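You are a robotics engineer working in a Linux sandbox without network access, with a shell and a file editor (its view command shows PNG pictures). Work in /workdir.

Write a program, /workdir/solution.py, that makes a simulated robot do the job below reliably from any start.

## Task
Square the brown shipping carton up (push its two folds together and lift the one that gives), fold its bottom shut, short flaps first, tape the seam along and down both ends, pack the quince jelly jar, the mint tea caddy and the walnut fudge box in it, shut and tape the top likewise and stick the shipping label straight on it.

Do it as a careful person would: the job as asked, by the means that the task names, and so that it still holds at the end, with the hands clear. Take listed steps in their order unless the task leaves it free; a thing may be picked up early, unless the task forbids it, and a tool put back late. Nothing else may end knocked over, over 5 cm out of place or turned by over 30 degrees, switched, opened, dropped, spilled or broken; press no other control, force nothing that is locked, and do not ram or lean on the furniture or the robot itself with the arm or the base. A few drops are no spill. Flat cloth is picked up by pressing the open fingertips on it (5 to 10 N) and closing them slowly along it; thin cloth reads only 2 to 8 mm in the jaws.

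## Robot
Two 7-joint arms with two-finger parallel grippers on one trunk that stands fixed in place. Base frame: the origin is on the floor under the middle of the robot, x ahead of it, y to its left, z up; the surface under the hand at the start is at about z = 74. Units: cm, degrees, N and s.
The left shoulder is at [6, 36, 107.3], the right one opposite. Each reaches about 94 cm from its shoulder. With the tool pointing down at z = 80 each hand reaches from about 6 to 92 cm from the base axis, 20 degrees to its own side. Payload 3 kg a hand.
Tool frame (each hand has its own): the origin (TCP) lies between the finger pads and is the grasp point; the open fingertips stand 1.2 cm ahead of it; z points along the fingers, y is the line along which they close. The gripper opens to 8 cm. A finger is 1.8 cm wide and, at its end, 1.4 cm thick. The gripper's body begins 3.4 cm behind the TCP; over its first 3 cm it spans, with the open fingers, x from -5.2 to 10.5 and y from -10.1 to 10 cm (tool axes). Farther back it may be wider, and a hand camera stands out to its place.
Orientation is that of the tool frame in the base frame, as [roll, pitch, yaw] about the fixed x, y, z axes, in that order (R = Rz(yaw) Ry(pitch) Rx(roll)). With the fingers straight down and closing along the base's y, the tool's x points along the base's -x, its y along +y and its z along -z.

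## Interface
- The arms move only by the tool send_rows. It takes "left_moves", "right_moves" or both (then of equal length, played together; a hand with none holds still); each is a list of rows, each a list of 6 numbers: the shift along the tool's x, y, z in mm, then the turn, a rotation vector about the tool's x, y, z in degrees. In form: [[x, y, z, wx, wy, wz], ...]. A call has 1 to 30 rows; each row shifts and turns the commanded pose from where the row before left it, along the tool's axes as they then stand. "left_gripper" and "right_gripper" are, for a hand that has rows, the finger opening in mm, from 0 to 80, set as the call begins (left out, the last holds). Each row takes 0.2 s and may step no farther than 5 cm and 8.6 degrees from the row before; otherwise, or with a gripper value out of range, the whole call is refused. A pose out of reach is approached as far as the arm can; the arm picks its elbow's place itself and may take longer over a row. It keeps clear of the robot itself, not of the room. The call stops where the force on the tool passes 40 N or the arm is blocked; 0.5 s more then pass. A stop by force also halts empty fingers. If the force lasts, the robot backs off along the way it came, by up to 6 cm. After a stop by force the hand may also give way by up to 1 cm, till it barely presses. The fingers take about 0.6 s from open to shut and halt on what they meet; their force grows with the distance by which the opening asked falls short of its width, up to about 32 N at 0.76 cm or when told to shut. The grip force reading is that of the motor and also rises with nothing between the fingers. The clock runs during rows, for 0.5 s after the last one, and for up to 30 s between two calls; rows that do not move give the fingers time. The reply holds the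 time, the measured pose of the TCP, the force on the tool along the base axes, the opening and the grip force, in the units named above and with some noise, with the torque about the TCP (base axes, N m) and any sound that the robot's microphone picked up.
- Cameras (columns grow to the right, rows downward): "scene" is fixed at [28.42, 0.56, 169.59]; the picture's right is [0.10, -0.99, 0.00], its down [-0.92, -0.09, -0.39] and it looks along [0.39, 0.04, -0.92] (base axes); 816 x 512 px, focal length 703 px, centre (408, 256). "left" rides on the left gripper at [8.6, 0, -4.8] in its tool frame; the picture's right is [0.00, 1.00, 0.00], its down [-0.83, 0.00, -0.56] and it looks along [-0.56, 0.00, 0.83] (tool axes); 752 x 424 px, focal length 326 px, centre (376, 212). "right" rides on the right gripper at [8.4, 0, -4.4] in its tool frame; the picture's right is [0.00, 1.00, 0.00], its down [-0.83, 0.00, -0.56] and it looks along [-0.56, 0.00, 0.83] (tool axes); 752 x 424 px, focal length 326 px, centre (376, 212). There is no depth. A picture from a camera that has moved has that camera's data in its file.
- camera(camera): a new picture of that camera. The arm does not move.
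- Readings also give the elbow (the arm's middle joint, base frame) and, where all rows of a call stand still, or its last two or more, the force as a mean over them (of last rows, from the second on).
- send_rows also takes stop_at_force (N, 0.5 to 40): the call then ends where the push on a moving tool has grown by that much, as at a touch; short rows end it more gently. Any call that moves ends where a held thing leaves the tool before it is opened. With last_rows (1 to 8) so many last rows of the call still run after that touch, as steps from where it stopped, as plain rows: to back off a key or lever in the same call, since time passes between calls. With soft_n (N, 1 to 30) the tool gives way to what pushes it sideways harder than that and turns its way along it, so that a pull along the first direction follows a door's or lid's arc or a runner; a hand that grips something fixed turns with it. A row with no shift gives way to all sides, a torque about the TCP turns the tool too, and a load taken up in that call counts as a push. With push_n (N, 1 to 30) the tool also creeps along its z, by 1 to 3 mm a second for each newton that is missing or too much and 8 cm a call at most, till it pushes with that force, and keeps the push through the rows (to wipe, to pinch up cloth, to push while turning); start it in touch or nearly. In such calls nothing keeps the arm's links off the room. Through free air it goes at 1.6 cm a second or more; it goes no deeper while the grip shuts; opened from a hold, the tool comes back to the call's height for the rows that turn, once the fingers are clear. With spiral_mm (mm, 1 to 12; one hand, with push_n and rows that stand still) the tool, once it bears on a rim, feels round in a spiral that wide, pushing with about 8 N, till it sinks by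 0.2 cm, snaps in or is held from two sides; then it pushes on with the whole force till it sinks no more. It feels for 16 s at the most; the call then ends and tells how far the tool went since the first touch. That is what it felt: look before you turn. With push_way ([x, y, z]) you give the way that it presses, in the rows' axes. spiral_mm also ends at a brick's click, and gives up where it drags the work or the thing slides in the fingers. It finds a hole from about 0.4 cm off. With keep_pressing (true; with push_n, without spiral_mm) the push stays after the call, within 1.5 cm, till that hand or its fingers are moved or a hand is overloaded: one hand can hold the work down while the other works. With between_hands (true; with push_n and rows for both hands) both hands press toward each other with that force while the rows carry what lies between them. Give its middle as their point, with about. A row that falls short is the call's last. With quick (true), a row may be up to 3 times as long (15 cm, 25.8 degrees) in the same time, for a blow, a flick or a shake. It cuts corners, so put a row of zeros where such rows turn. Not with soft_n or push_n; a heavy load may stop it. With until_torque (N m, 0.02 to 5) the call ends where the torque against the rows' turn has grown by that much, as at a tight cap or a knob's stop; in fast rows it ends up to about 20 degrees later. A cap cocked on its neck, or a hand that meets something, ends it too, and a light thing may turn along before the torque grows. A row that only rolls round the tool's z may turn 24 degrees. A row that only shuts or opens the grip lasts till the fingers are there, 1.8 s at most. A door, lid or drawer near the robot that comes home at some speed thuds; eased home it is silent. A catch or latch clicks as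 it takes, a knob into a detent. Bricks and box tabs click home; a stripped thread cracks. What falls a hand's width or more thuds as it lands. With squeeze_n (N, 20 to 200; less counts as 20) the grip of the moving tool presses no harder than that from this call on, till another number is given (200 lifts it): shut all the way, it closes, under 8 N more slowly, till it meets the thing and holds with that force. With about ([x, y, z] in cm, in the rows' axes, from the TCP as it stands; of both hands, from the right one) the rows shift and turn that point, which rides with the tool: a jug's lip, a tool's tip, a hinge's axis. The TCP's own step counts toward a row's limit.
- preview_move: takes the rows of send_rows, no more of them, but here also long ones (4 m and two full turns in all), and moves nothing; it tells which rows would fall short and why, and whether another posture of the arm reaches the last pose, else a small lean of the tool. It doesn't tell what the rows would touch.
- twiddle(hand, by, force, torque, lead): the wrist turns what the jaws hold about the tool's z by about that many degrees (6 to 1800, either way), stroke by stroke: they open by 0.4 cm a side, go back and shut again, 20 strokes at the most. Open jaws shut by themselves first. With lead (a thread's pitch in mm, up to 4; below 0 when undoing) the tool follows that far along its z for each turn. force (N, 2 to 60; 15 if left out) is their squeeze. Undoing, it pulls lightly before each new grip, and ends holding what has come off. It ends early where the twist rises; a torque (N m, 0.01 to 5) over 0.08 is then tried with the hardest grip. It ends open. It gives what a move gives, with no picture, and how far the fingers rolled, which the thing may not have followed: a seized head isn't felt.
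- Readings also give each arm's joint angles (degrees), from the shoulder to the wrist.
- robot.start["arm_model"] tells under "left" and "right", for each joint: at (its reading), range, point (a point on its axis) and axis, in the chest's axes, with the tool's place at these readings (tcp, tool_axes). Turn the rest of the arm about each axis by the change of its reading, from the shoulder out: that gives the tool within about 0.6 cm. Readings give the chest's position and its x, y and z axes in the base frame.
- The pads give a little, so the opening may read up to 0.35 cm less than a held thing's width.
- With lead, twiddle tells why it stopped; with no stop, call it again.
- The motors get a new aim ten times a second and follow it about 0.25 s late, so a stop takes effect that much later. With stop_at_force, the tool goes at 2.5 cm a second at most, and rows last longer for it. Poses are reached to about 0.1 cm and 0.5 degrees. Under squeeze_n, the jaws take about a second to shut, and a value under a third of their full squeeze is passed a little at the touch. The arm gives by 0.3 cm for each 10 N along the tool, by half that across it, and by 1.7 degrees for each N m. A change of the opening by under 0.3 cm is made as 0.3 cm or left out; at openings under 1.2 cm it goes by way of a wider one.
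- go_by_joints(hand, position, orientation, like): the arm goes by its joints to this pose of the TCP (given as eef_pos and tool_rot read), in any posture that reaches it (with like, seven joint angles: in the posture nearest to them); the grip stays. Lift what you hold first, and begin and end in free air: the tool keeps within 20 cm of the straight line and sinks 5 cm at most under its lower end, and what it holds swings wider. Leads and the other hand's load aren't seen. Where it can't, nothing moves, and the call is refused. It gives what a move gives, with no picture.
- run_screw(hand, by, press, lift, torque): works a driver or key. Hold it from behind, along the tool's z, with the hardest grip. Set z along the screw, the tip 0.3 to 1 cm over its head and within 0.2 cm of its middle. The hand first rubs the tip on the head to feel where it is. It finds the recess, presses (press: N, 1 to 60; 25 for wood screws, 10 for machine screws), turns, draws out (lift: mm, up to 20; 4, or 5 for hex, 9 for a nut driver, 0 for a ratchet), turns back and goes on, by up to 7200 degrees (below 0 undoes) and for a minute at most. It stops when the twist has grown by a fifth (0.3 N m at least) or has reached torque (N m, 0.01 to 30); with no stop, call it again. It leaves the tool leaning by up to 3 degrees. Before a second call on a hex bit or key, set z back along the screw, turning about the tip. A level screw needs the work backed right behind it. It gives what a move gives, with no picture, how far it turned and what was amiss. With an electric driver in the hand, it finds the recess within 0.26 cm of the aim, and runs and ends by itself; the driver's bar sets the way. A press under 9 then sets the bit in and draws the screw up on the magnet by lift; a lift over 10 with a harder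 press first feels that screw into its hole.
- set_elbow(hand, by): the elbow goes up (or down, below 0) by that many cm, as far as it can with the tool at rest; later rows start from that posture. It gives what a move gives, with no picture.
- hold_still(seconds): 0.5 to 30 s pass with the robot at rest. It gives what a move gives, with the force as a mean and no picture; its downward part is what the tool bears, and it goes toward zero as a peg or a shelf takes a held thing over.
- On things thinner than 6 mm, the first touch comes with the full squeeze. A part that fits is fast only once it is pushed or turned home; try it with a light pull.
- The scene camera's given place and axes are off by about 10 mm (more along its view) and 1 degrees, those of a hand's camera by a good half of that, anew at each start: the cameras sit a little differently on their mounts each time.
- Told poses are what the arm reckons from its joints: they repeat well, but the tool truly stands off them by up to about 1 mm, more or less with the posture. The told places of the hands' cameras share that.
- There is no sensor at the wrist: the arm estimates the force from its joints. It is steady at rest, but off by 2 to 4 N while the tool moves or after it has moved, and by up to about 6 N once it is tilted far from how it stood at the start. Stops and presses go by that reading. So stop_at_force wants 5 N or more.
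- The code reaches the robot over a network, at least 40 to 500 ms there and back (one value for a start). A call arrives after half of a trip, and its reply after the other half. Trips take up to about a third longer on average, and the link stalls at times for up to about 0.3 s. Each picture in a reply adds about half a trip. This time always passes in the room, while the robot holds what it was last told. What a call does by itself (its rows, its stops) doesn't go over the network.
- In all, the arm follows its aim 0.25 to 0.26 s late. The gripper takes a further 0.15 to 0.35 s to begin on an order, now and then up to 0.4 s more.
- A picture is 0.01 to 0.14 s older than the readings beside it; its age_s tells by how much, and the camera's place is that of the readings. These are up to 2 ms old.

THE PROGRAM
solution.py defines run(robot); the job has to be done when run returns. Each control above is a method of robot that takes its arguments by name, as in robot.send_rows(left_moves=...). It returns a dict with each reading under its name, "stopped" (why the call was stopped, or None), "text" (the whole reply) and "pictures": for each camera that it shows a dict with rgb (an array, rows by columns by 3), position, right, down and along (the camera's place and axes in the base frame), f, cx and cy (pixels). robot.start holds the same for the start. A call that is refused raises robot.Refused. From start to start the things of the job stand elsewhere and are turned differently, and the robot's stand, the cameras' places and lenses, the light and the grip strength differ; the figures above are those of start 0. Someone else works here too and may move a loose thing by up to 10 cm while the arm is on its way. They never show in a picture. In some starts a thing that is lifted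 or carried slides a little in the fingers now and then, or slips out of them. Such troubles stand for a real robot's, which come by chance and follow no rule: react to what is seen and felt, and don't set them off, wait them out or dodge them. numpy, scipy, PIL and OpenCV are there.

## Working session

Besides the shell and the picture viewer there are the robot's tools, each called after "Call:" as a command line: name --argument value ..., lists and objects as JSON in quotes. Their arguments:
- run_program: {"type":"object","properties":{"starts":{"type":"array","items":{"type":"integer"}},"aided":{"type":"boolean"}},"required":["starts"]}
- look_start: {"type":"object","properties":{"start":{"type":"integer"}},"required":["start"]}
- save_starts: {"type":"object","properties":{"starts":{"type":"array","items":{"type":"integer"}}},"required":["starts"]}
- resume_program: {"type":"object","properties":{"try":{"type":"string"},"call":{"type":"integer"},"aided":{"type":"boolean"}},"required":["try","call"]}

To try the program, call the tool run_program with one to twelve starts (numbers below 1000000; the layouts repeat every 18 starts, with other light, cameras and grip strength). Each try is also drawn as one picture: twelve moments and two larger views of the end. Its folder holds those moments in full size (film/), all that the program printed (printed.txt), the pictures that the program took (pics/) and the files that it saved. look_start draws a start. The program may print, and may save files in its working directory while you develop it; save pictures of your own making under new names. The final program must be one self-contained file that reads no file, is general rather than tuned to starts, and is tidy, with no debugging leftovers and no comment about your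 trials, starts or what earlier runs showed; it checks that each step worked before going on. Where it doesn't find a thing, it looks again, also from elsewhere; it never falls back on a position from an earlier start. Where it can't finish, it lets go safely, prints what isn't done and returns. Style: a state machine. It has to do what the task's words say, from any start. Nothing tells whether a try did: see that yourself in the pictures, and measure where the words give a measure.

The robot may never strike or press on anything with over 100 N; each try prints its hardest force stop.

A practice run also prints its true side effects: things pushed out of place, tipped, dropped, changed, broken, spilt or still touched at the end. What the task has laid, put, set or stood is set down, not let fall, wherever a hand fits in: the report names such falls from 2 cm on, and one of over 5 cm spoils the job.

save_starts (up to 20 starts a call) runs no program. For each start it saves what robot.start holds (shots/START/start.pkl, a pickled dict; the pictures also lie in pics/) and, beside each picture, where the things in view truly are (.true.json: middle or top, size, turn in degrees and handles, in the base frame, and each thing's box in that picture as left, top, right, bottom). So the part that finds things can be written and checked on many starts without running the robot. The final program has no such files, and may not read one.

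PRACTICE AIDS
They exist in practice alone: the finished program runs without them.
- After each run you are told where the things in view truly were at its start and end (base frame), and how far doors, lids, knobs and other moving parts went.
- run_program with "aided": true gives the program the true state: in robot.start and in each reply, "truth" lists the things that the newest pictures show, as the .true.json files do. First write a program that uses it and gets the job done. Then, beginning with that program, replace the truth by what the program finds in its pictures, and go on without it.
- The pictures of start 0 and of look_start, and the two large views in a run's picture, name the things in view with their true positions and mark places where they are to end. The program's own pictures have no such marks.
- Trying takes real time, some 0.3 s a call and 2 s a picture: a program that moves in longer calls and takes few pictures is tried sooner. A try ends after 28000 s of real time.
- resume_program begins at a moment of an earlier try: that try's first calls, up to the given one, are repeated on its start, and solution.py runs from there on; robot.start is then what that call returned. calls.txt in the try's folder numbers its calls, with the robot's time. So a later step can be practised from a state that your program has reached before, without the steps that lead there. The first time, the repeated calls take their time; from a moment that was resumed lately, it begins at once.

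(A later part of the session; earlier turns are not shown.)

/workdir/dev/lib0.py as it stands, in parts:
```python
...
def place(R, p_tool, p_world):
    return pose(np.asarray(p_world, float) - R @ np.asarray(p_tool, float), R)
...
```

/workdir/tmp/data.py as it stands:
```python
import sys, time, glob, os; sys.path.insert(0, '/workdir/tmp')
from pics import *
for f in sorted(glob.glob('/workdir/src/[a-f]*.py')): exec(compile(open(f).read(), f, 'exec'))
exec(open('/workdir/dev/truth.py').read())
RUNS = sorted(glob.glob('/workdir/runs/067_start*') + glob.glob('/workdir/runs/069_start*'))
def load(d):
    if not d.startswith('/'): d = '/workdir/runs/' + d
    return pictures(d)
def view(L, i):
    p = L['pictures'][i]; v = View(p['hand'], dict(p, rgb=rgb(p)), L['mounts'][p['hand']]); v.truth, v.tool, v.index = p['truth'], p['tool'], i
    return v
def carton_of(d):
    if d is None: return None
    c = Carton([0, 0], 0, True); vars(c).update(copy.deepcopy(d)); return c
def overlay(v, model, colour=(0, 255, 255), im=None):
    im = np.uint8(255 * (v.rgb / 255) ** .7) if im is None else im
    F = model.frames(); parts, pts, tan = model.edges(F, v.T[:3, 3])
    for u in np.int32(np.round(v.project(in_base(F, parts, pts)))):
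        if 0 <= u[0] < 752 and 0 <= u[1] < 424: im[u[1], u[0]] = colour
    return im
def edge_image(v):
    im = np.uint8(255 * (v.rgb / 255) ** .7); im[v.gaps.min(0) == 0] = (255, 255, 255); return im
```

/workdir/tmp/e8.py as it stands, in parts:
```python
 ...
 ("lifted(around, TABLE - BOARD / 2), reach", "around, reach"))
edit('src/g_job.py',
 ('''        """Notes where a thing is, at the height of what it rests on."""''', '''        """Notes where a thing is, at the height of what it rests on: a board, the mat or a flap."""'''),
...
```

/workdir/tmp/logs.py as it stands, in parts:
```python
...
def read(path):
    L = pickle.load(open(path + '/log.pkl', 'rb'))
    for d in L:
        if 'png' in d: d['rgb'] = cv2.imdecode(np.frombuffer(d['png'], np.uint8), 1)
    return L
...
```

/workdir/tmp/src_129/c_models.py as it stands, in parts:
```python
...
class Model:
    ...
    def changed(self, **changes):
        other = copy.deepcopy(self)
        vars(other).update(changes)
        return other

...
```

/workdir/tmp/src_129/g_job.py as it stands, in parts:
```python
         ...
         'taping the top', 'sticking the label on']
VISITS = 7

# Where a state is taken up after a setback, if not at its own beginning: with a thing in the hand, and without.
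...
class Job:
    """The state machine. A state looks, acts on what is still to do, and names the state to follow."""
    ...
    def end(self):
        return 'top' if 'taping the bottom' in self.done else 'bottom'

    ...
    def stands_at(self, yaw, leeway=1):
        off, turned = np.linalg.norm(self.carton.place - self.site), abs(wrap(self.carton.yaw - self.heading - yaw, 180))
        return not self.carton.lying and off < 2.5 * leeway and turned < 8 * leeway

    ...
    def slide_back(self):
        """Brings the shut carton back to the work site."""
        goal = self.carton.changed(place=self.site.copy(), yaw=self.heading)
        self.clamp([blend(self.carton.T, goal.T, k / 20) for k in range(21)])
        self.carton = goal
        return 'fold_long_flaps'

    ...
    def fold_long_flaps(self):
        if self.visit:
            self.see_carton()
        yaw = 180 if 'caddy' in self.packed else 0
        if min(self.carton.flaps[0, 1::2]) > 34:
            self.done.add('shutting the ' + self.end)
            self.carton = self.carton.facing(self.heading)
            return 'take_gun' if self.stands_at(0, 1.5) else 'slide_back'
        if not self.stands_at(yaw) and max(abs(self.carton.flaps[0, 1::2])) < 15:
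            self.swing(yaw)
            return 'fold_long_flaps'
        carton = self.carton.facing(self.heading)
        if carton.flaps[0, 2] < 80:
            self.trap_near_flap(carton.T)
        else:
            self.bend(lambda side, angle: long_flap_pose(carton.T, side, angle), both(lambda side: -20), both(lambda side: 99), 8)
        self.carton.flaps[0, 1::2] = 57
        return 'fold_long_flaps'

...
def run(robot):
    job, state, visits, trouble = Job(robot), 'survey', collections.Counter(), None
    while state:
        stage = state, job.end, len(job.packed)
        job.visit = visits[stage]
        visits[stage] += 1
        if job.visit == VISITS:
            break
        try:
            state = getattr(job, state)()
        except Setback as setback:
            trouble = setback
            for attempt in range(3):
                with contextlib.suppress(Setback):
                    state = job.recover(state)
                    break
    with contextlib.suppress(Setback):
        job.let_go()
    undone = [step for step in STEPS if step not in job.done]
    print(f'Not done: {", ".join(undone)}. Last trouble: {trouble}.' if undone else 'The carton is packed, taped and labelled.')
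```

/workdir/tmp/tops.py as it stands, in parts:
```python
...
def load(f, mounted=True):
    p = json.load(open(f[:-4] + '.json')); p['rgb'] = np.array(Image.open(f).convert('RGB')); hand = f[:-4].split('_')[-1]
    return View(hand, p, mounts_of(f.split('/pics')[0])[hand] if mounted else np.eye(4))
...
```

```bash
cd /workdir && export OMP_NUM_THREADS=1 && python3 tmp/tops.py $(ls -d runs/129_* | grep -v 143) && cat tmp/ends.py && cat src/e_arms.py
```

```text
129_start136 label at [-1.3 -3.8] turned 0.3 taped False True
129_start137 label at [-1.2 -3.8] turned -0.3 taped False True
129_start138 label at [-1.3 -3.8] turned 0.0 taped False True
129_start139 label at [-1.2 -3.9] turned -0.4 taped False True
129_start140 label at [-1.5 -3.7] turned 0.7 taped False True
129_start141 label at [-1.6 -3.7] turned 0.6 taped False True
129_start142 label at [-1.  -3.9] turned -0.1 taped False True
129_start144 label at [-1.3 -3.9] turned -0.1 taped False True
129_start146 label at [-1.5 -3.8] turned 0.1 taped False True
129_start148 label at [-1.5 -3.9] turned -0.0 taped False True
129_start151 label at [-1.3 -3.8] turned -0.2 taped False True
exec(open('/workdir/tmp/tops.py').read().rsplit("if __name__", 1)[0])
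tiles = []
for d in sys.argv[1:]:
    fs = sorted(glob.glob(d + '/pics/*.png'))[3:]
    last = [f for f in fs if f.endswith('left.png') and 101 < json.load(open(f[:-4] + '.json'))['position'][2] < 104.2 and json.load(open(f[:-4] + '.json'))['position'][1] < 15][-1]
    im = load(last).rgb[40:400, 196:556]; im = cv2.resize(np.uint8(255 * (im / np.percentile(im, 98)).clip(0, 1) ** .6), (260, 260), interpolation=cv2.INTER_AREA)
    cv2.putText(im, d[-3:], (5, 22), 0, .8, (255, 255, 0), 2); tiles.append(im)
Image.fromarray(np.vstack([np.hstack(tiles[i:i + 6]) for i in range(0, len(tiles), 6)])).save('/workdir/tmp/m.png')
ims = []
for n in (264, 285, 287, 292, 341, 353):
    im = np.uint8(255 * (load('runs/120_start118/pics/%d_left.png' % n).rgb / 255) ** .75); cv2.putText(im, str(n), (5, 30), 0, 1, (255, 255, 0), 2); ims.append(cv2.resize(im, (520, 293), interpolation=cv2.INTER_AREA))
Image.fromarray(np.vstack([np.array(Image.open('/workdir/tmp/m.png'))] + [np.hstack(ims[i:i + 3]) for i in (0, 3)])).save('/workdir/tmp/m.png')


# ---------------------------------------------------------------- arms

class Setback(Exception):
    """A step did not go as planned."""


class OutOfReach(Setback):
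    """An arm stopped short of a pose."""


CAMERA = pose([8.5, 0, -4.6], axes([-.562, 0, .827], Y))
WRIST = -21 * Z
SHOULDER, REACH = (6, 36), 79   # the left shoulder, and how far from it the wrist gets over the table
PARK = both(lambda side: pose([52, 34 * side, 113], DOWN))
EASY_JOINTS = both(lambda side: np.array([-side, -16, 5 * side, 130, side, 62, 3 * side], float))


def sight(eye, target, heading=None):
    """Tool pose that puts the hand's camera at eye, looking at target."""
    along = unit(np.subtract(target, eye))
    ahead = Z if heading is None else [cos(heading), sin(heading), 1]
    return pose(eye, axes(along, np.cross(ahead, along))) @ np.linalg.inv(CAMERA)


def row(A, B):
    spin = Rotation.from_matrix(A[:3, :3].T @ B[:3, :3]).as_rotvec(degrees=True)
    return [*(10 * local(A, B[:3, 3])).tolist(), *spin.tolist()]


class Arms:
    """The robot's controls, in terms of poses in the base frame."""

    def __init__(self, robot):
        self.robot, self.reading, self.sounds = robot, robot.start, []
        self.settle()

    def at(self, hand):
        R = Rotation.from_euler('xyz', self.reading[hand + '_tool_rot'], degrees=True).as_matrix()
        return pose(self.reading[hand + '_eef_pos'], R)

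    def force(self, hand):
        return np.array(self.reading[hand + '_ft_force'])

    def width(self, hand):
        return self.reading[hand + '_grip_width']

    def holds(self, hand, force=3):
        """Whether the fingers press on something thick with at least this force."""
        return self.width(hand) > 1.5 and self.reading[hand + '_gripper_force'] > force

    def settle(self):
        """Takes the measured poses as the commanded ones, as the robot does after a stop."""
        self.aim = {hand: self.at(hand) for hand in HANDS}

    def call(self, control, **arguments):
        try:
            self.reading = getattr(self.robot, control)(**arguments)
        except self.robot.Refused as refusal:
            self.settle()
            raise Setback(f'a motion was refused ({refusal})')
        self.sounds += re.findall(r'\w+', ' '.join(re.findall(r'heard:(.*)', self.reading['text'])))
        return self.reading['stopped']

    def wait(self, seconds):
        self.call('hold_still', seconds=seconds)

    def picture(self, hand):
        return self.robot.camera(camera=hand)['pictures'][hand]

    def move(self, left=None, right=None, step=4., spin=8., rest=0, grip=None, **options):
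        """Takes the hands through a pose or a list of poses each. Tells whether a touch ended the motion."""
        ways = {hand: np.reshape(way, (-1, 4, 4)) for hand, way in zip(HANDS, (left, right)) if way is not None}
        track = {hand: [self.aim[hand]] for hand in ways}
        for goals in zip(*ways.values()):
            legs = [(poses[-1], goal) for poses, goal in zip(track.values(), goals)]
            count = max(1, math.ceil(np.max([np.divide(apart(*leg), (step, spin)) for leg in legs]) - 1e-6))
            for poses, leg in zip(track.values(), legs):
                poses += [blend(*leg, k / count) for k in range(1, count + 1)]
        rows = {hand: [row(a, b) for a, b in zip(poses, poses[1:])] + [[0.] * 6] * rest for hand, poses in track.items()}
        if grip is not None:
            options.update({hand + '_gripper': float(min(grip, 80)) for hand in ways})
        for first in range(0, max(map(len, rows.values())), 30):
            stopped = self.call('send_rows', **{hand + '_moves': rows[hand][first:first + 30] for hand in ways}, **options)
            if stopped:
                self.settle()
                if 'stop_at_force' in options and 'changed by' in stopped:
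                    return True
                raise Setback(stopped)
            self.aim.update({hand: poses[min(first + 30, len(poses) - 1)] for hand, poses in track.items()})
            short = any(np.max(np.divide(apart(self.aim[hand], self.at(hand)), (3.5, 12))) > 1 for hand in ways)
            if short or 'push_n' in options or 'out of reach' in self.reading['text']:
                self.aim.update({hand: self.at(hand) for hand in ways})
            if short and 'push_n' not in options:
                raise OutOfReach('a pose was out of reach')
        return False

    def carry(self, **options):
        """Moves gently enough for a heavy thing to stay in the fingers."""
        return self.move(step=1.1, spin=3, **options)

    def nudge(self, hand, by, **options):
        return self.move(**{hand: shifted(self.aim[hand], by)}, **options)

    def grip(self, hand, opening, **options):
        """Sets the opening in mm and returns the width between the fingers in cm."""
        self.nudge(hand, [0, 0, 0], grip=opening, rest=5, **options)
        return self.width(hand)

    def stroke(self, hand, by, toward, force, idle, step=.4, lead_in=3):
        """Moves a hand along a surface while it presses toward it. idle is its force reading out of touch."""
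        T, push = self.aim[hand], float(np.clip(force - idle @ toward, 1, 30))
        self.move(**{hand: [T] * lead_in + [shifted(T, by)]}, step=step, push_n=push, push_way=(toward @ T[:3, :3]).tolist())

    def rips(self):
        """How often tape was heard to take hold since it last snapped."""
        return list(itertools.takewhile(lambda sound: sound != 'snap', reversed(self.sounds))).count('rip')

    def jump(self, hand, T, like):
        """Goes to a pose by the joints, into the posture nearest to the given one."""
        angles = Rotation.from_matrix(T[:3, :3]).as_euler('xyz', degrees=True)
        stopped = self.call('go_by_joints', hand=hand, position=T[:3, 3].tolist(), orientation=angles.tolist(),
                            like=[float(q) for q in like])
        self.settle()
        if stopped:
            raise Setback(stopped)

    def twisted(self, hand):
        return abs(self.reading[hand + '_joint angles'] - EASY_JOINTS[hand])[[0, 2, 4]].max() > 55

    def park(self, *hands):
        """Brings hands that are clear of the work to their resting poses, in an untwisted posture."""
        with contextlib.suppress(OutOfReach):
            self.move(**{hand: PARK[hand] for hand in hands}, spin=7, grip=80)
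        for hand in hands:
            if abs(self.reading[hand + '_joint angles'] - EASY_JOINTS[hand]).max() > 25:
                self.jump(hand, PARK[hand], EASY_JOINTS[hand])
        self.aim.update({hand: self.at(hand) for hand in hands})
```

View /workdir/tmp/m.png

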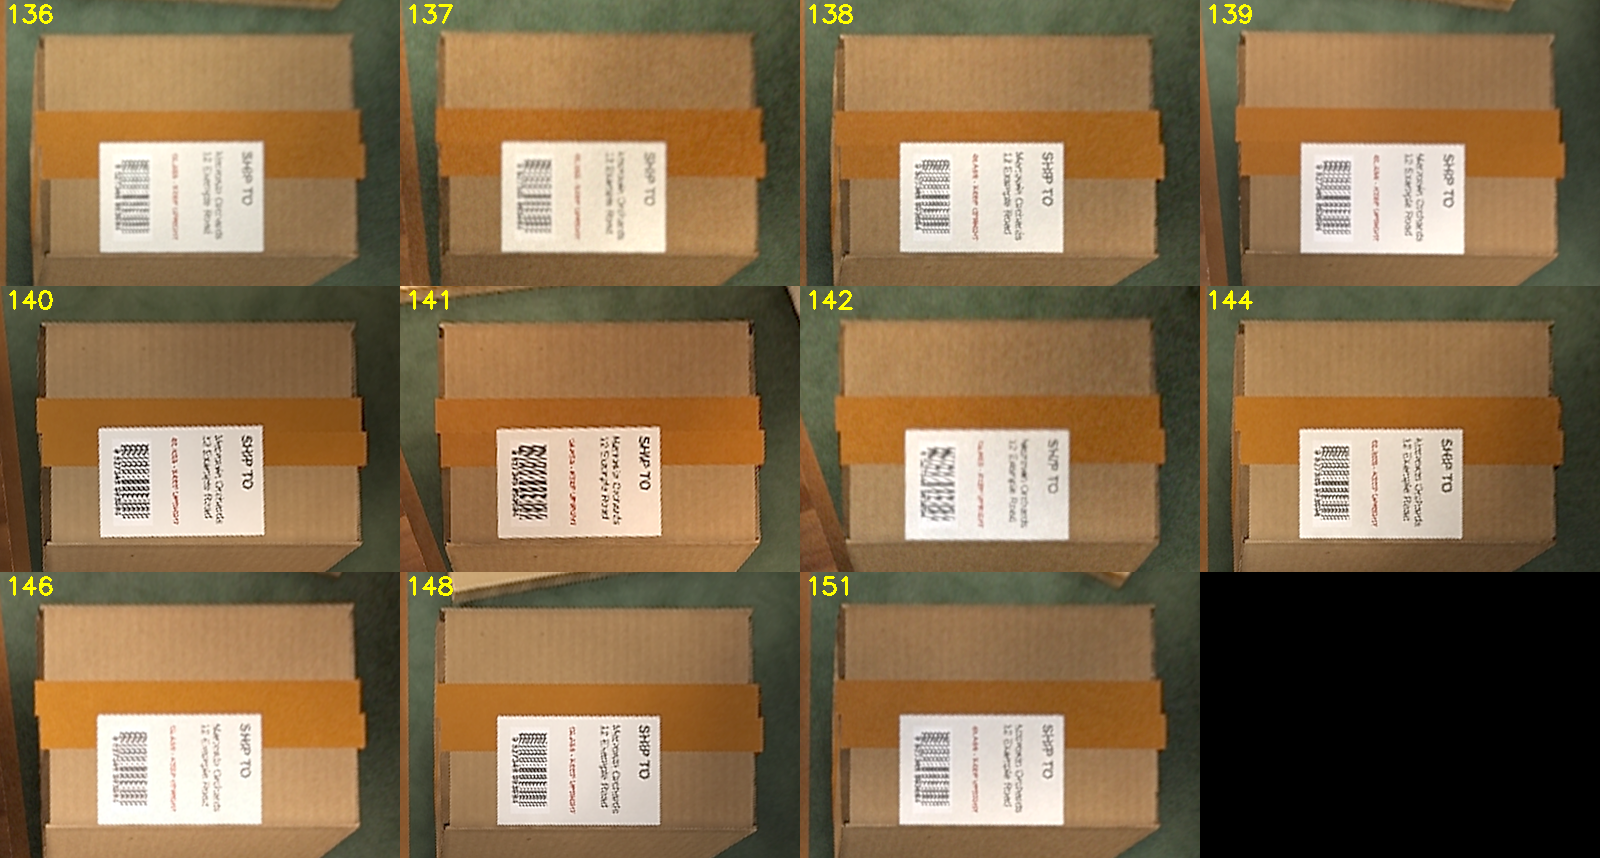

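```bash
cd /workdir && export OMP_NUM_THREADS=1 && python3 - <<'E'
import pickle
L = pickle.load(open('runs/130_start143/log.pkl','rb'))
for k,(n,s) in L['saves'].items():
    c = s['carton']
    print(k, n, None if c is None else (c['place'].round(1), round(c['yaw'],1)), s['site'], s['gun_place'] is not None, s['held'])
E
sed -n 300,330p runs/129_start143/calls.txt | cut -c1-160; cat runs/129_start143/printed.txt; cat dev/trace.py dev/shadow.py
```

```text
0 survey None None False None
13 lay_out (array([74.1,  9.1]), np.float64(0.4)) [68.75        9.10971698] False None
23 lay_out (array([65.2, 10.9]), np.float64(0.0)) [68.75        9.10971698] False None
26 square (array([66. , 10.6]), np.float64(0.9)) [68.75        9.10971698] False None
45 check_square (array([66. , 13.8]), np.float64(0.9)) [68.75        9.10971698] False None
48 stand_up (array([65.9, 15.3]), np.float64(1.2)) [68.75        9.10971698] False None
57 fold_short_flaps (array([68.8,  9.1]), np.float64(70.0)) [68.75        9.10971698] False None
67 fold_short_flaps (array([67.8,  7.6]), np.float64(69.6)) [68.75        9.10971698] False None
70 fold_long_flaps (array([67.8,  7.6]), np.float64(67.5)) [68.75        9.10971698] False None
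77 fold_long_flaps (array([68.8,  9.1]), np.float64(-20.0)) [68.75        9.10971698] False None
89 fold_long_flaps (array([68.9,  9.1]), np.float64(-19.6)) [68.75        9.10971698] False None
92 take_gun (array([68.9,  9.2]), np.float64(-18.8)) [68.75        9.10971698] False None
99 align_gun (array([68.9,  9.2]), np.float64(-18.8)) [68.75        9.10971698] True gun
112 tape (array([68.9,  9.2]), np.float64(-18.8)) [68.75        9.10971698] True gun
155 return_gun (array([68.9,  9.2]), np.float64(-18.8)) [68.75        9.10971698] True gun
163 check_tape (array([68.9,  9.2]), np.float64(-18.8)) [68.75        9.10971698] True None
300 812.5 s send_rows
301 819.4 s send_rows
302 820.9 s send_rows
303 822.7 s hold_still
304 825.9 s send_rows
305 829.5 s send_rows
306 831.0 s send_rows
307 833.2 s send_rows
308 840.0 s send_rows
309 841.1 s send_rows
310 847.9 s send_rows
311 852.6 s send_rows
312 855.8 s send_rows
313 858.1 s send_rows
314 860.3 s send_rows
315 862.4 s send_rows
316 865.4 s send_rows
317 865.6 s camera
318 866.0 s camera
319 868.2 s send_rows
320 868.5 s camera
321 868.9 s camera
322 872.6 s send_rows
323 875.4 s send_rows
324 875.6 s camera
325 877.8 s send_rows
326 881.4 s send_rows
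327 883.7 s send_rows
328 887.3 s send_rows
329 894.1 s send_rows
330 897.2 s send_rows
Not done: taping the bottom, packing the gifts, shutting the top, taping the top, sticking the label on. Last trouble: a pose was out of reach.


# ---- dev: logging
import pickle, sys, time
LOG = dict(pictures=[], finds=[]); TRACE = open('trace.txt', 'w'); JOB = []
def note(*a): print(*a, file=TRACE, flush=True)
def fmt(v, n=1): return ','.join(f'%.{n}f' % x for x in v)
_call, _snap, _init = Arms.call, Job.snap, Job.__init__
NCALL = [0]
def call(self, control, **a):
    n = len(self.sounds); NCALL[0] += 1
    try: s = _call(self, control, **a)
    except Setback as e:
        note('   REFUSED', control, e); raise
    r = self.reading; f = sys._getframe(1)
    while f.f_back and not isinstance(f.f_locals.get('self'), Job): f = f.f_back
    hands = [h for h in HANDS if h + '_moves' in a or a.get('hand') == h] or HANDS
    note(' #%d %.0fs %s:%d' % (NCALL[0], r['t'], f.f_code.co_name, f.f_lineno), 'JUMP' * (control == 'go_by_joints'), *[f"{h[0].upper()} {fmt(r[h + '_eef_pos'])} F{fmt(r[h + '_ft_force'], 0)} w{r[h + '_grip_width']:.2f}/{r[h + '_gripper_force']:.0f} q{fmt(r[h + '_joint angles'], 0)} e{r[h + '_elbow'][1]:.0f}" for h in hands],
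         *self.sounds[n:], 'STOP ' + s[:150] if s else '', *[l[:140] for l in r['text'].split('\n') if 'reach' in l or 'short' in l])
    return s
def snap(self, hand):
    r = self.arms.robot.camera(camera=hand); p = r['pictures'][hand]; NCALL[0] += 1
    v = View(hand, p, self.mounts[hand]); v.truth = r.get('truth'); v.tool = self.arms.at(hand); v.index = len(LOG['pictures'])
    LOG['pictures'].append(dict({k: x for k, x in p.items() if k != 'rgb'}, hand=hand, truth=v.truth, tool=v.tool, width=self.arms.width(hand), state=STATE[0], call=NCALL[0],
                                other=self.arms.at('left' if hand == 'right' else 'right')))
    return v
def init(self, robot):
    _init(self, robot); JOB[:] = [self]
Arms.call, Job.snap, Job.__init__ = call, snap, init
STATE = ['']
def dump():
    j = JOB[0]; LOG['mounts'] = j.mounts
    pickle.dump(LOG, open('log.pkl', 'wb'))
def plain(x): return copy.deepcopy(vars(x)) if isinstance(x, Carton) else x
SAVES = {}
def traced(name):
    f = getattr(Job, name)
    def g(self, *a):
        if name != 'recover':
            STATE[0] = name
            SAVES[NCALL[0]] = name, copy.deepcopy({k: plain(v) for k, v in vars(self).items() if k not in ('arms', 'views')})
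            LOG['saves'] = SAVES
        note('==', name, self.visit, 'after call', NCALL[0])
        try: return f(self, *a)
        except Setback as e:
            note('!! SETBACK', name, str(e)[:200]); print('!', name, '#%d' % NCALL[0], str(e)[:90]); raise
        finally: dump()
    setattr(Job, name, g)
for _n in STATES_DEV: traced(_n)
def peek(job):
    T = {}
    for cam in ('left', 'right', 'scene'):
        T.update({t['name']: t for t in job.arms.robot.camera(camera=cam).get('truth') or []}); NCALL[0] += 1
    return show(true_carton(T, job.carton)) + ' FL' + fmt(job.arms.force('left'), 0) + ' FR' + fmt(job.arms.force('right'), 0)


# ---- dev: real vision, logged beside the truth if there is any
_fc, _ft, _it = find_carton, find_thing, is_taped
LAST, _bo = [0], borne_out
def borne_out(m, views):
    s = _bo(m, views); LAST[0] = s, merit(m, views, 2)[1][0]
    return s
def logged(kind, views, guess, out, text):
    LOG['finds'].append(dict(kind=kind, views=[v.index for v in views], guess=plain(guess), out=plain(out), state=STATE[0])); note('   >', kind, text)
    return out
def find_carton(views, guess, *a):
    t0 = time.time(); c = _fc(views, guess, *a); M = merged(views); text = show(c) + (' sh%.2f' % borne_out(c, views) if c else '') + ' t%.0f' % (time.time() - t0)
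    t = M and true_carton(M, c or guess)
    if t:
        text += '  TRUE ' + show(t)
        if c is None or np.linalg.norm(c.place - t.place) > .4 or abs(wrap(c.yaw - t.yaw)) > 1.5 or abs(c.flaps[0] - t.flaps[0])[1::2].max() > 8: print('? carton', STATE[0], '#%d' % NCALL[0], text)
        inside = [f"{n} {fmt(local(t.T, M[TN[n]]['centre']))} t{M[TN[n]].get('tilt')}" for n in GIFTS if TN[n] in M and np.linalg.norm(M[TN[n]]['centre'][:2] - t.place) < 14]
        if inside and STATE[0] == 'fold_long_flaps': note('   > gifts', *inside)
    elif c is None: print('? carton None', STATE[0], '#%d' % NCALL[0])
    return logged('carton', views, guess, c, text)
def find_thing(name, views, guess, *a, **k):
    T = _ft(name, views, guess, *a, **k); U = true_thing(name, merged(views))
    text = k.get('kind', Thing).__name__[:3] + ' ' + ('None' if T is None else '%s y%.1f' % (fmt(T[:3, 3]), yaw_of(T))) + ' sh%.2f col%.2f' % LAST[0]
    if U is not None: text += '  TRUE %s y%.1f t%s' % (fmt(U[:2, 3]), yaw_of(U), merged(views)[TN[name]].get('tilt'))
    if STATE[0] != 'seek_gift' and (T is None or U is not None and np.linalg.norm(T[:2, 3] - U[:2, 3]) > .5): print('?', name, STATE[0], '#%d' % NCALL[0], text)
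    if STATE[0] == 'check_label' and T is not None: c = JOB[0].carton; print('label', fmt(local(c.T, T[:3, 3])[:2]), '%.1f' % wrap(yaw_of(T) - c.yaw, 180))
    return logged(name, views, guess, T, text)
def is_taped(views, carton):
    r = _it(views, carton)
    if not r: print('? tape')
    return logged('tape', views, carton, r, r)
_tape, _fs = Job.tape, find_sag
def find_sag(view, tool):
    s = _fs(view, tool); r = true_roller(merged([view]), tool); note('   > sag', s, r is not None and fmt(r))
    if s is None or abs(s) > 2.5: print('sag', s and round(s, 1), '#%d' % NCALL[0])
    return s
def roller_note(job):
    if job.arms.robot.start.get('truth'):
        v = job.snap('right'); r = true_roller(merged([v]), v.tool); note('   > roller', r is not None and fmt(r), 'sag %.1f' % job.sag)
        if r is None or abs(r - ROLLER - (17 * sin(job.sag) + .2) * Z).max() > .65: print('? roller', '#%d' % NCALL[0], r)
def tape(self):
    roller_note(self); r = _tape(self); roller_note(self)
    return r
Job.tape = tape
```

```bash
cd /workdir && cat src/f_poses.py | sed -n 1,125p; sed -n 262,300p runs/129_start143/calls.txt | cut -c1-200
```

```text
# ---------------------------------------------------------------- where the hands go

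TIP = 1.2
SIDEWAYS = axes(-Z, -Y)
FOLD, FOLD_OPENING, FOLD_OFFSET = 19.4, 14, -2.4   # the TCP's y at the touch, the opening, the TCP's x
ROLLER = np.array([-17., -3.3, .2])
PROD = 8.                                          # from the grip to where a sagging gun is pushed back
GUN_GRIP = pose([-3.1, -1.7, 4.2], DOWN)
GUN_CARRY = pose([62, -20, 117], axes(Y, Z))
GUN_JOINTS = [0, 10, -5, 115, 88, 95, 50]
LABEL_JOINTS = [-5, 25, 15, 123, -150, 30, 60]
RIGHTING_JOINTS = [0, 10, -8, 125, 150, 40, 20]
LOW = TABLE + 18                                   # the TCP's height at which the wrist passes under the fittings on the wall

# Eye, target and heading of the left camera's first views; the right one takes their mirror images.
SURVEY = np.array([[44, 26, 122, 74, 12, 74, -10], [58, 42, 118, 76, 8, 74, -70],
                   [42, 20, 110, 90, 14, 78, 25], [58, 24, 118, 68, 18, 74, -25]], float)
LOOKS = np.array([[-13, 23, 33], [-20, 17, 31], [-4, 24, 30]], float)

# For each gift: the tool's roll and yaw in the carton, the grip in the gift's frame, the gift's width, the openings to
# close to in turn until it is held, and the TCP's way down. The fudge box would be dented by fingers told to shut.
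Berth = collections.namedtuple('Berth', 'roll yaw grip width openings way')
BERTHS = {
    'jar': Berth(12, -90, [0, 0, 6.1], 5.4, [0], [[0, 4.15, 16], [0, 4.15, 6.3]]),
    'caddy': Berth(0, 0, [0, 0, 6.8], 5.2, [0], [[4.4, 1.2, 18.5], [4.4, 1.2, 12], [5.7, 1.5, 11], [5.7, 1.5, 7.4]]),
    'fudge': Berth(5, -90, [0, 1.5, 3.9], 4.6, [42, 39, 36, 33], [[-.6, -1.7, 16], [-.6, -1.7, 5.4]]),
}


def sweep(first, last):
    return np.linspace(first, last, 1 + math.ceil(abs(last - first) / 10))


def rising_fold_pose(F, y, angle):
    """Left fingertips on the fold that rises, from its place y in the flat carton's frame F."""
    press = np.interp(angle, (5, 10, 24, 45, 52, 62, 72, 87), (1.3, .8, -.4, -1.2, -1.2, -1.75, -1.8, -2.9))
    sink = np.interp(angle, (2, 26, 52, 62, 87), (0, .8, .8, .2, -.2))
    return F @ pose([FOLD_OFFSET, y - press - 22.3 * (1 - cos(angle)) + drift(angle), .62 + 22.3 * sin(angle) - sink], SIDEWAYS)


def resting_fold_pose(F, y, angle):
    """Right fingertips behind the fold that stays down, leaning away as the wall rises."""
    lean = np.interp(angle, (52, 62, 72), (0, 14, 22))
    return F @ placed(turn(X, lean) @ SIDEWAYS, [-.9, 0, TIP], [FOLD_OFFSET, y + 2.1 + drift(angle), .2 + lean / 24])


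def drift(angle):
    """How far the carton is slid to the left while it opens, to leave room for bending it past square."""
    return np.interp(angle, (62, 72, 80, 87), (0, 2, 6, 11))


def beside_fold(F, side, gap, z=TIP + .2):
    return F @ pose([FOLD_OFFSET, side * (FOLD + gap), z], SIDEWAYS)


def fold_room(F, things):
    """Clearance of the left and of the right hand at the folds of a flat carton whose frame is F."""
    hand = hand_points(FOLD_OPENING / 10)
    ways = [beside_fold(F, 1, 0)], [beside_fold(F, -1, 0)] + [resting_fold_pose(F, -FOLD, angle) for angle in (62, 66)]
    return np.array([clearance(np.vstack([apply(T, hand) for T in way]), things) for way in ways])


def best_slide(F, things, edge):
    """The shift of the flat carton that leaves the hands most room at its folds, and that room."""
    outline = apply(F, lattice((-12.7, 12.7), (-18.6, 18.6), (.5, .5)))
    options = [(fold_room(F, things).min(), np.zeros(3))]
    for x in np.arange(edge + 3 - F[0, 3], 3, 1.5):
        slide = np.array([x, 0, 0])
        for _ in range(5):
            left, right = np.minimum(fold_room(shifted(F, slide), things), 1.8)
            slide[1] += (left - right) / 2
        if min(clearance(outline + share * slide, things) for share in (.25, .5, .75, 1)) > -.2:
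            options.append((fold_room(shifted(F, slide), things).min(), slide))
    room, slide = max(options, key=lambda option: min(option[0], 1.8) * (1 - .015 * np.linalg.norm(option[1])))
    return slide, min(room, 1.8)


def beside_flap(reach, hinge, angle, radius, off):
    """Distance from the carton's middle and height of a point beside a flap, outside it if off > 0."""
    return reach - radius * sin(angle) + off * cos(angle), hinge + radius * cos(angle) + off * sin(angle)


def short_flap_pose(C, side, angle, y=0):
    """One open finger against the outside of a short flap."""
    radius = np.interp(angle, (0, 25, 45, 65, 85, 110, 135), (6, 5.5, 4.8, 4.2, 3.6, 3.3, 3.2))
    x, z = beside_flap(LENGTH + .15, SHORT_HINGE, angle, radius, .2)
    edge = np.interp(angle, (65, 85), (5.4, 4))
    return C @ placed(turn(Y, 20 * side) @ axes(-Z, Y), [0, -side * edge, TIP], [side * x, y, z])


def at_long_flap(C, side, lean, tool_point, x, y, z):
    return C @ placed(turn(X, -lean * side) @ axes(-Z, side * Y), tool_point, [x, side * y, z])


def long_flap_pose(C, side, angle, x=0, lean=33):
    """Both fingertips against the outside of a long flap."""
    radius = np.interp(angle, (0, 25, 45, 65, 80, 95), (6, 5.7, 5.2, 4.4, 3.8, 3.4))
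    edge = np.interp(angle + lean, (78, 98), (-.9, .9))
    return at_long_flap(C, side, lean, [edge, 0, TIP], x, *beside_flap(WIDTH + .15, LONG_HINGE, angle, radius, .2))


def spreading_pose(C, side, angle):
    """Both fingertips against the inside of a long flap."""
    radius = np.interp(angle, (-125, -95, -75, -25), (4.2, 4.6, 5, 5.4))
    lean = np.interp(angle, (-95, -75, -50, -25), (0, 10, 20, 25))
    edge = np.interp(angle, (-95, -75), (-.9, .9))
    return at_long_flap(C, side, lean, [edge, 0, TIP], 0, *beside_flap(WIDTH + .15, LONG_HINGE, angle, radius, -.2))


def raising_pose(C, side, angle, gap=0):
    """The sides of the fingers against the edge of a long flap that leans outward."""
    y, z = beside_flap(WIDTH + .15, LONG_HINGE, angle, FLAP, 0)
    return at_long_flap(C, side, np.interp(angle, (-70, -58, -45, -30), (30, 20, 5, 0)), [-.9, 0, -.4], 0, y + gap, z)


def clamp_pose(C, side, half):
    """Fingertips flat on a long wall, near the end next to the robot."""
    up = turn(Y, -30) @ Z
    return C @ placed(axes(-side * cos(8) * Y - sin(8) * up, up), [.7, 0, TIP], [-7, side * half, 1.5])


def seam_hold_pose(C, x, z, lean):
    """A fingertip on either side of the seam."""
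262 726.7 s send_rows
263 731.5 s send_rows
264 734.6 s send_rows
265 736.9 s send_rows
266 739.1 s send_rows
267 741.2 s send_rows
268 744.2 s send_rows
269 744.4 s camera
270 744.8 s camera
271 747.0 s send_rows
272 747.3 s camera
273 747.7 s camera
274 751.2 s send_rows
275 754.0 s send_rows
276 754.2 s camera
277 756.3 s send_rows
278 756.6 s camera
279 758.7 s send_rows
280 762.3 s send_rows
281 764.7 s send_rows
282 768.2 s send_rows
283 775.0 s send_rows
284 777.3 s send_rows
285 777.6 s camera
286 778.7 s send_rows
287 782.8 s send_rows
288 789.5 s send_rows
289 790.7 s send_rows
290 792.5 s send_rows
291 793.8 s send_rows
292 794.1 s camera
293 795.2 s send_rows
294 799.2 s send_rows
295 801.9 s send_rows
296 802.2 s camera
297 805.0 s send_rows
298 808.8 s send_rows
299 810.6 s send_rows
300 812.5 s send_rows
```

```bash
cd /workdir && export OMP_NUM_THREADS=1 && python3 - <<'E'
p='src/g_job.py'; s=open(p).read()
def rep(a,b):
    global s
    assert s.count(a)==1,(a,s.count(a)); s=s.replace(a,b)
rep("VISITS = 7\n", """
# How often a state may be entered at one stage of the job. Each new try at taping leads through the long flaps' check.
VISITS = collections.defaultdict(lambda: 7, fold_long_flaps=13)
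""")
rep("if job.visit == VISITS:", "if job.visit == VISITS[state]:")
rep('''        """Brings the shut carton back to the work site."""
        goal = self.carton.changed(place=self.site.copy(), yaw=self.heading)
''','''        """Brings the shut carton back to the work site, a little to its near side, where the gun gets round the far end."""
        goal = self.carton.changed(place=self.site - [.7, 0], yaw=self.heading)
''')
rep('''            return 'take_gun' if self.stands_at(0, 1.5) else 'slide_back'
''','''            pushed_away = self.gun_place is not None and self.carton.place[0] > self.site[0] + .5
            return 'take_gun' if self.stands_at(0, 1.5) and not pushed_away else 'slide_back'
''')
open(p,'w').write(s)
open('dev/untaped.py','w').write('''
_ct = Job.check_tape
def _ct2(self):
    if not self.visit: self.ends_taped = False
    return _ct(self)
Job.check_tape = _ct2
''')
E
python3 build.py shadow dev/untaped.py --resume 130_start143 163 --until spread_flaps && diff -r src tmp/src_129
```

```text
shadow 1947 lines
diff -r src/g_job.py tmp/src_129/g_job.py
7,9c7
< 
< # How often a state may be entered at one stage of the job. Each new try at taping leads through the long flaps' check.
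< VISITS = collections.defaultdict(lambda: 7, fold_long_flaps=13)
---
> VISITS = 7
254,255c252,253
<         """Brings the shut carton back to the work site, a little to its near side, where the gun gets round the far end."""
<         goal = self.carton.changed(place=self.site - [.7, 0], yaw=self.heading)
---
>         """Brings the shut carton back to the work site."""
>         goal = self.carton.changed(place=self.site.copy(), yaw=self.heading)
309,310c307
<             pushed_away = self.gun_place is not None and self.carton.place[0] > self.site[0] + .5
<             return 'take_gun' if self.stands_at(0, 1.5) and not pushed_away else 'slide_back'
---
>             return 'take_gun' if self.stands_at(0, 1.5) else 'slide_back'
745c742
<         if job.visit == VISITS[state]:
---
>         if job.visit == VISITS:
```

Call:
resume_program --try "129_start143" --call 267 --aided true

```text
start 143: the program ran to its end; ended at 1012 s after 100 calls; force stops 0; side effects: none; picture: runs/131_start143/film.png
truly, at the start (base frame, cm): brown shipping carton middle [74.2, 16.5, 74.2], turned -90.0 degrees; quince jelly jar middle [80.4, 35.1, 78.7], turned 79.0 degrees; brown shipping carton inside top [69.7, 16.5, 81.8], turned -90.0 degrees; mint tea caddy middle [71.1, 37.0, 78.9], turned 79.0 degrees; walnut fudge box middle [61.8, 38.8, 77.2], turned 79.0 degrees; shipping label middle [81.3, -18.5, 82.7], turned -92.0 degrees; brown shipping carton right bottom flap middle [65.7, -2.0, 74.4], turned to -0.0 degrees (shut 90.0, open 0.0); gift board middle [71.1, 37.0, 74.6], turned 79.0 degrees; brown shipping carton back bottom flap middle [65.3, 1.5, 75.1], turned to 0.0 degrees (shut 90.0, open 0.0); red tape gun middle [72.3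, -30.5, 78.1], turned -2.0 degrees; label feeder middle [83.9, -18.6, 78.9], turned -92.0 degrees; mailing board middle [74.0, -25.4, 74.6], turned -92.0 degrees; brown shipping carton back wall middle [74.2, 1.5, 75.1], turned to 178.0 degrees (shut 90.0, open 0.0); brown shipping carton left bottom flap middle [65.7, 20.0, 74.8], turned to 0.0 degrees (shut 90.0, open 0.0); brown shipping carton front bottom flap middle [65.3, 16.5, 74.2], turned to 0.0 degrees (shut 90.0, open 0.0); brown shipping carton back top flap middle [83.1, 1.5, 75.1], turned to 0.0 degrees (shut 90.0, open 0.0)
truly, at the end (base frame, cm): brown shipping carton middle [61.5, 11.4, 79.2], turned 70.0 degrees; quince jelly jar middle [80.4, 35.1, 78.7], turned 79.0 degrees; brown shipping carton inside top [68.7, 8.8, 74.8], turned 70.0 degrees; mint tea caddy middle [71.1, 37.0, 78.9], turned 79.0 degrees; walnut fudge box middle [61.8, 38.8, 77.2], turned 79.0 degrees; shipping label middle [81.4, -18.5, 82.7], turned -92.0 degrees; brown shipping carton front top flap middle [61.5, 11.4, 88.1], turned to -0.2 degrees (shut 90.0, open 0.0); brown shipping carton right top flap middle [72.6, 19.6, 87.7], turned to 0.1 degrees (shut 90.0, open 0.0); red tape gun middle [72.2, -30.8, 78.1], turned -2.0 degrees; brown shipping carton right wall middle [72.7, 19.6, 79.2], turned to 87.4 degrees (shut 90.0, open 0.0); gift board middle [71.1, 37.0, 74.6], turned 79.0 degrees; brown shipping carton left top flap middle [64.9, -1.4, 87.7], turned to 0.4 degrees (shut 90.0, open 0.0); brown shipping carton back top flap middle [76.1, 6.7, 88.1], turned to -0.0 degrees (shut 90.0, open 0.0)
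truly, parts that move: brown shipping carton right bottom flap turns from 90 (shut) to 0 (open) degrees: -0 at the start, -0 to 152.2 on the way, 92 at the end; brown shipping carton back bottom flap turns from 90 (shut) to 0 (open) degrees: 0 at the start, -1.5 to 90.3 on the way, 90.3 at the end; brown shipping carton back wall turns from 90 (shut) to 0 (open) degrees: 178 at the start, 45 to 178 on the way, 92.6 at the end; brown shipping carton left bottom flap turns from 90 (shut) to 0 (open) degrees: 0 at the start, -1.3 to 148.5 on the way, 90 at the end; brown shipping carton front bottom flap turns from 90 (shut) to 0 (open) degrees: 0 at the start, -1.9 to 90.3 on the way, 90.2 at the end; brown shipping carton back top flap turns from 90 (shut) to 0 (open) degrees: 0 at the start, -0.2 to 1.6 on the way, -0 at the end; brown shipping carton left wall turns from 90 (shut) to 0 (open) degrees: 2 at the start, 2 to 135 on the way, 87.4 at the end; brown shipping carton left top flap turns from 90 (shut) to 0 (open) degrees: 0 at the start, 0 to 0.4 on the way, 0.4 at the end
Not done: packing the gifts, shutting the top, taping the top, sticking the label on. Last trouble: None.
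```

```bash
cd /workdir && grep -E '^(==|!!|   >)|rip|snap|STOP|reach' runs/131_start143/trace.txt | cut -c1-210
```

```text
== check_tape 0 after call 164
   > carton ST 70.3,8.5 y-17.5 s87 90,90,90,90/0,0,0,0 sh0.72 t1  TRUE ST 70.3,8.6 y-17.8 s87 90,90,92,90/0,1,0,0
   > tape True
== fold_long_flaps 0 after call 167
== slide_back 0 after call 167
== fold_long_flaps 1 after call 175
   > carton ST 68.0,9.0 y-20.1 s87 90,90,90,90/0,0,0,0 sh0.71 t1  TRUE ST 68.1,9.1 y-20.3 s87 90,90,92,90/0,1,0,-0
== take_gun 0 after call 178
   > gun Thi 70.7,-32.3,74.0 y-24.2 sh0.91 col0.67  TRUE 70.6,-32.3 y-26.0 t0
   > gun Thi 70.7,-32.4,74.0 y-25.2 sh0.97 col0.77  TRUE 70.6,-32.3 y-26.0 t0
== align_gun 0 after call 187
   > sag -0.019101607300002352 -17.0,-3.3,0.4
   > roller -17.0,-3.3,0.4 sag -0.0
== tape 0 after call 192
   > carton ST 67.9,9.1 y-20.4 s89 90,90,90,90/0,0,0,0 sh0.65 t0  TRUE ST 68.0,9.1 y-20.3 s87 90,90,92,90/0,1,0,0
 #201 834s tape_far_end:1469  R 84.7,2.5,104.0 F4,-2,-5 w2.27/20 q8,55,18,64,99,49,63 e-29 rip 
 #204 839s tape_far_end:1473  R 84.2,2.6,105.8 F6,-2,-5 w2.31/20 q8,52,18,66,99,48,64 e-29 rip 
 #207 845s tape_far_end:1473  R 84.3,2.6,107.7 F4,-2,-4 w2.31/21 q8,51,19,66,98,48,66 e-29 rip 
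 #209 853s tape_far_end:1477  R 82.3,3.5,110.2 F2,0,-2 w2.20/20 q7,46,20,71,100,47,62 e-30 rip STOP stopped in row 7 (right hand): the force on the tool changed by as much as was asked; the commanded pose now l
 #211 860s tape:1451  R 72.5,7.2,110.1 F2,-1,4 w2.20/20 q5,32,26,93,112,44,49 e-30 rip rip rip 
 #214 872s tape:1454  R 62.6,10.9,110.0 F2,0,6 w2.20/21 q6,22,31,108,127,44,38 e-30 rip rip rip 
 #223 897s tape_near_end:1494  R 42.3,18.4,98.1 F-4,2,-4 w2.24/20 q24,20,28,129,157,56,-72 e-25 rip rip 
 #224 900s tape_near_end:1495  R 43.4,18.0,95.2 F-3,2,-4 w2.49/20 q24,25,27,128,155,59,-73 e-25 rip 
 #228 913s tape_near_end:1501  R 54.0,14.0,118.1 F2,1,-4 w2.22/20 q13,6,30,116,135,39,13 e-30 snap 
   > roller -17.4,-3.3,0.1 sag -0.0
== return_gun 0 after call 229
== check_tape 1 after call 237
   > carton ST 68.8,8.6 y-19.9 s88 90,90,90,90/0,0,0,0 sh0.72 t1  TRUE ST 69.0,8.7 y-20.1 s87 90,90,92,90/0,1,0,-0
   > tape True
== tip_over 0 after call 240
== stand_up 0 after call 248
   > carton LY 61.8,9.2 y0.3 s93 0,0,0,0/90,90,90,90 sh0.90 t1  TRUE LY 61.8,9.2 y-0.2 s93 0,1,0,-0/92,90,90,90
```

View /workdir/runs/131_start143/film.png

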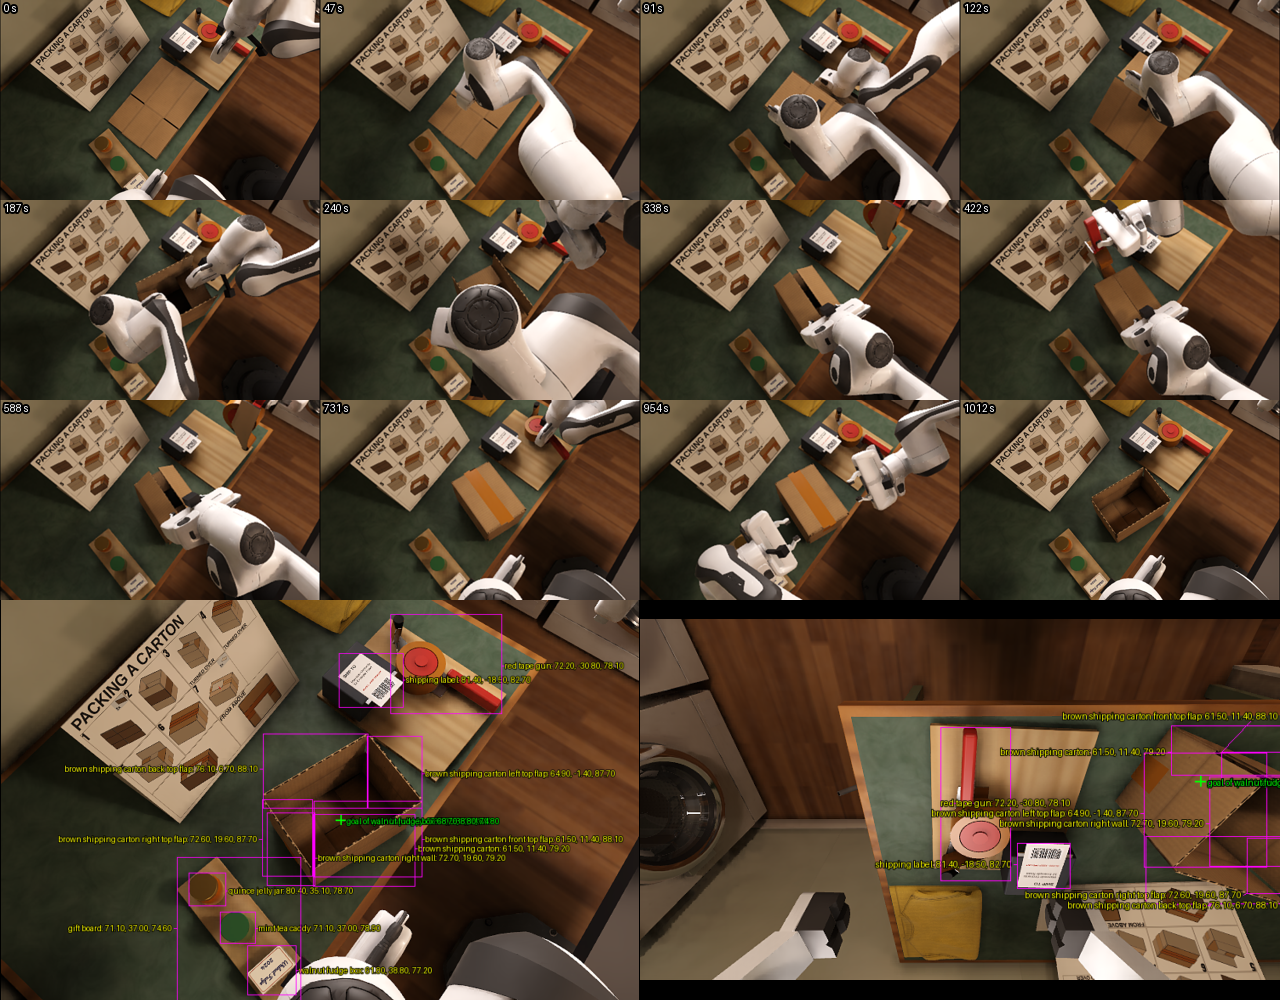

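```bash
cd /workdir && export OMP_NUM_THREADS=1 && python3 build.py final && python3 -m py_compile solution.py && md5sum solution.py && cp solution.py tmp/solution_final_132.py && rm -rf tmp/src_132 && cp -r src tmp/src_132 && grep -nE 'open\(|pickle|truth|print\(' solution.py; diff solution.py tmp/solution_final_129.py
```

```text
final 1772 lines
a583ff8350b3ea0483eb1085da0f15b9  solution.py
1771:    print(f'Not done: {", ".join(undone)}. Last trouble: {trouble}.' if undone else 'The carton is packed, taped and labelled.')
1020,1022c1020
< 
< # How often a state may be entered at one stage of the job. Each new try at taping leads through the long flaps' check.
< VISITS = collections.defaultdict(lambda: 7, fold_long_flaps=13)
---
> VISITS = 7
1267,1268c1265,1266
<         """Brings the shut carton back to the work site, a little to its near side, where the gun gets round the far end."""
<         goal = self.carton.changed(place=self.site - [.7, 0], yaw=self.heading)
---
>         """Brings the shut carton back to the work site."""
>         goal = self.carton.changed(place=self.site.copy(), yaw=self.heading)
1322,1323c1320
<             pushed_away = self.gun_place is not None and self.carton.place[0] > self.site[0] + .5
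<             return 'take_gun' if self.stands_at(0, 1.5) and not pushed_away else 'slide_back'
---
>             return 'take_gun' if self.stands_at(0, 1.5) else 'slide_back'
1758c1755
<         if job.visit == VISITS[state]:
---
>         if job.visit == VISITS:
```

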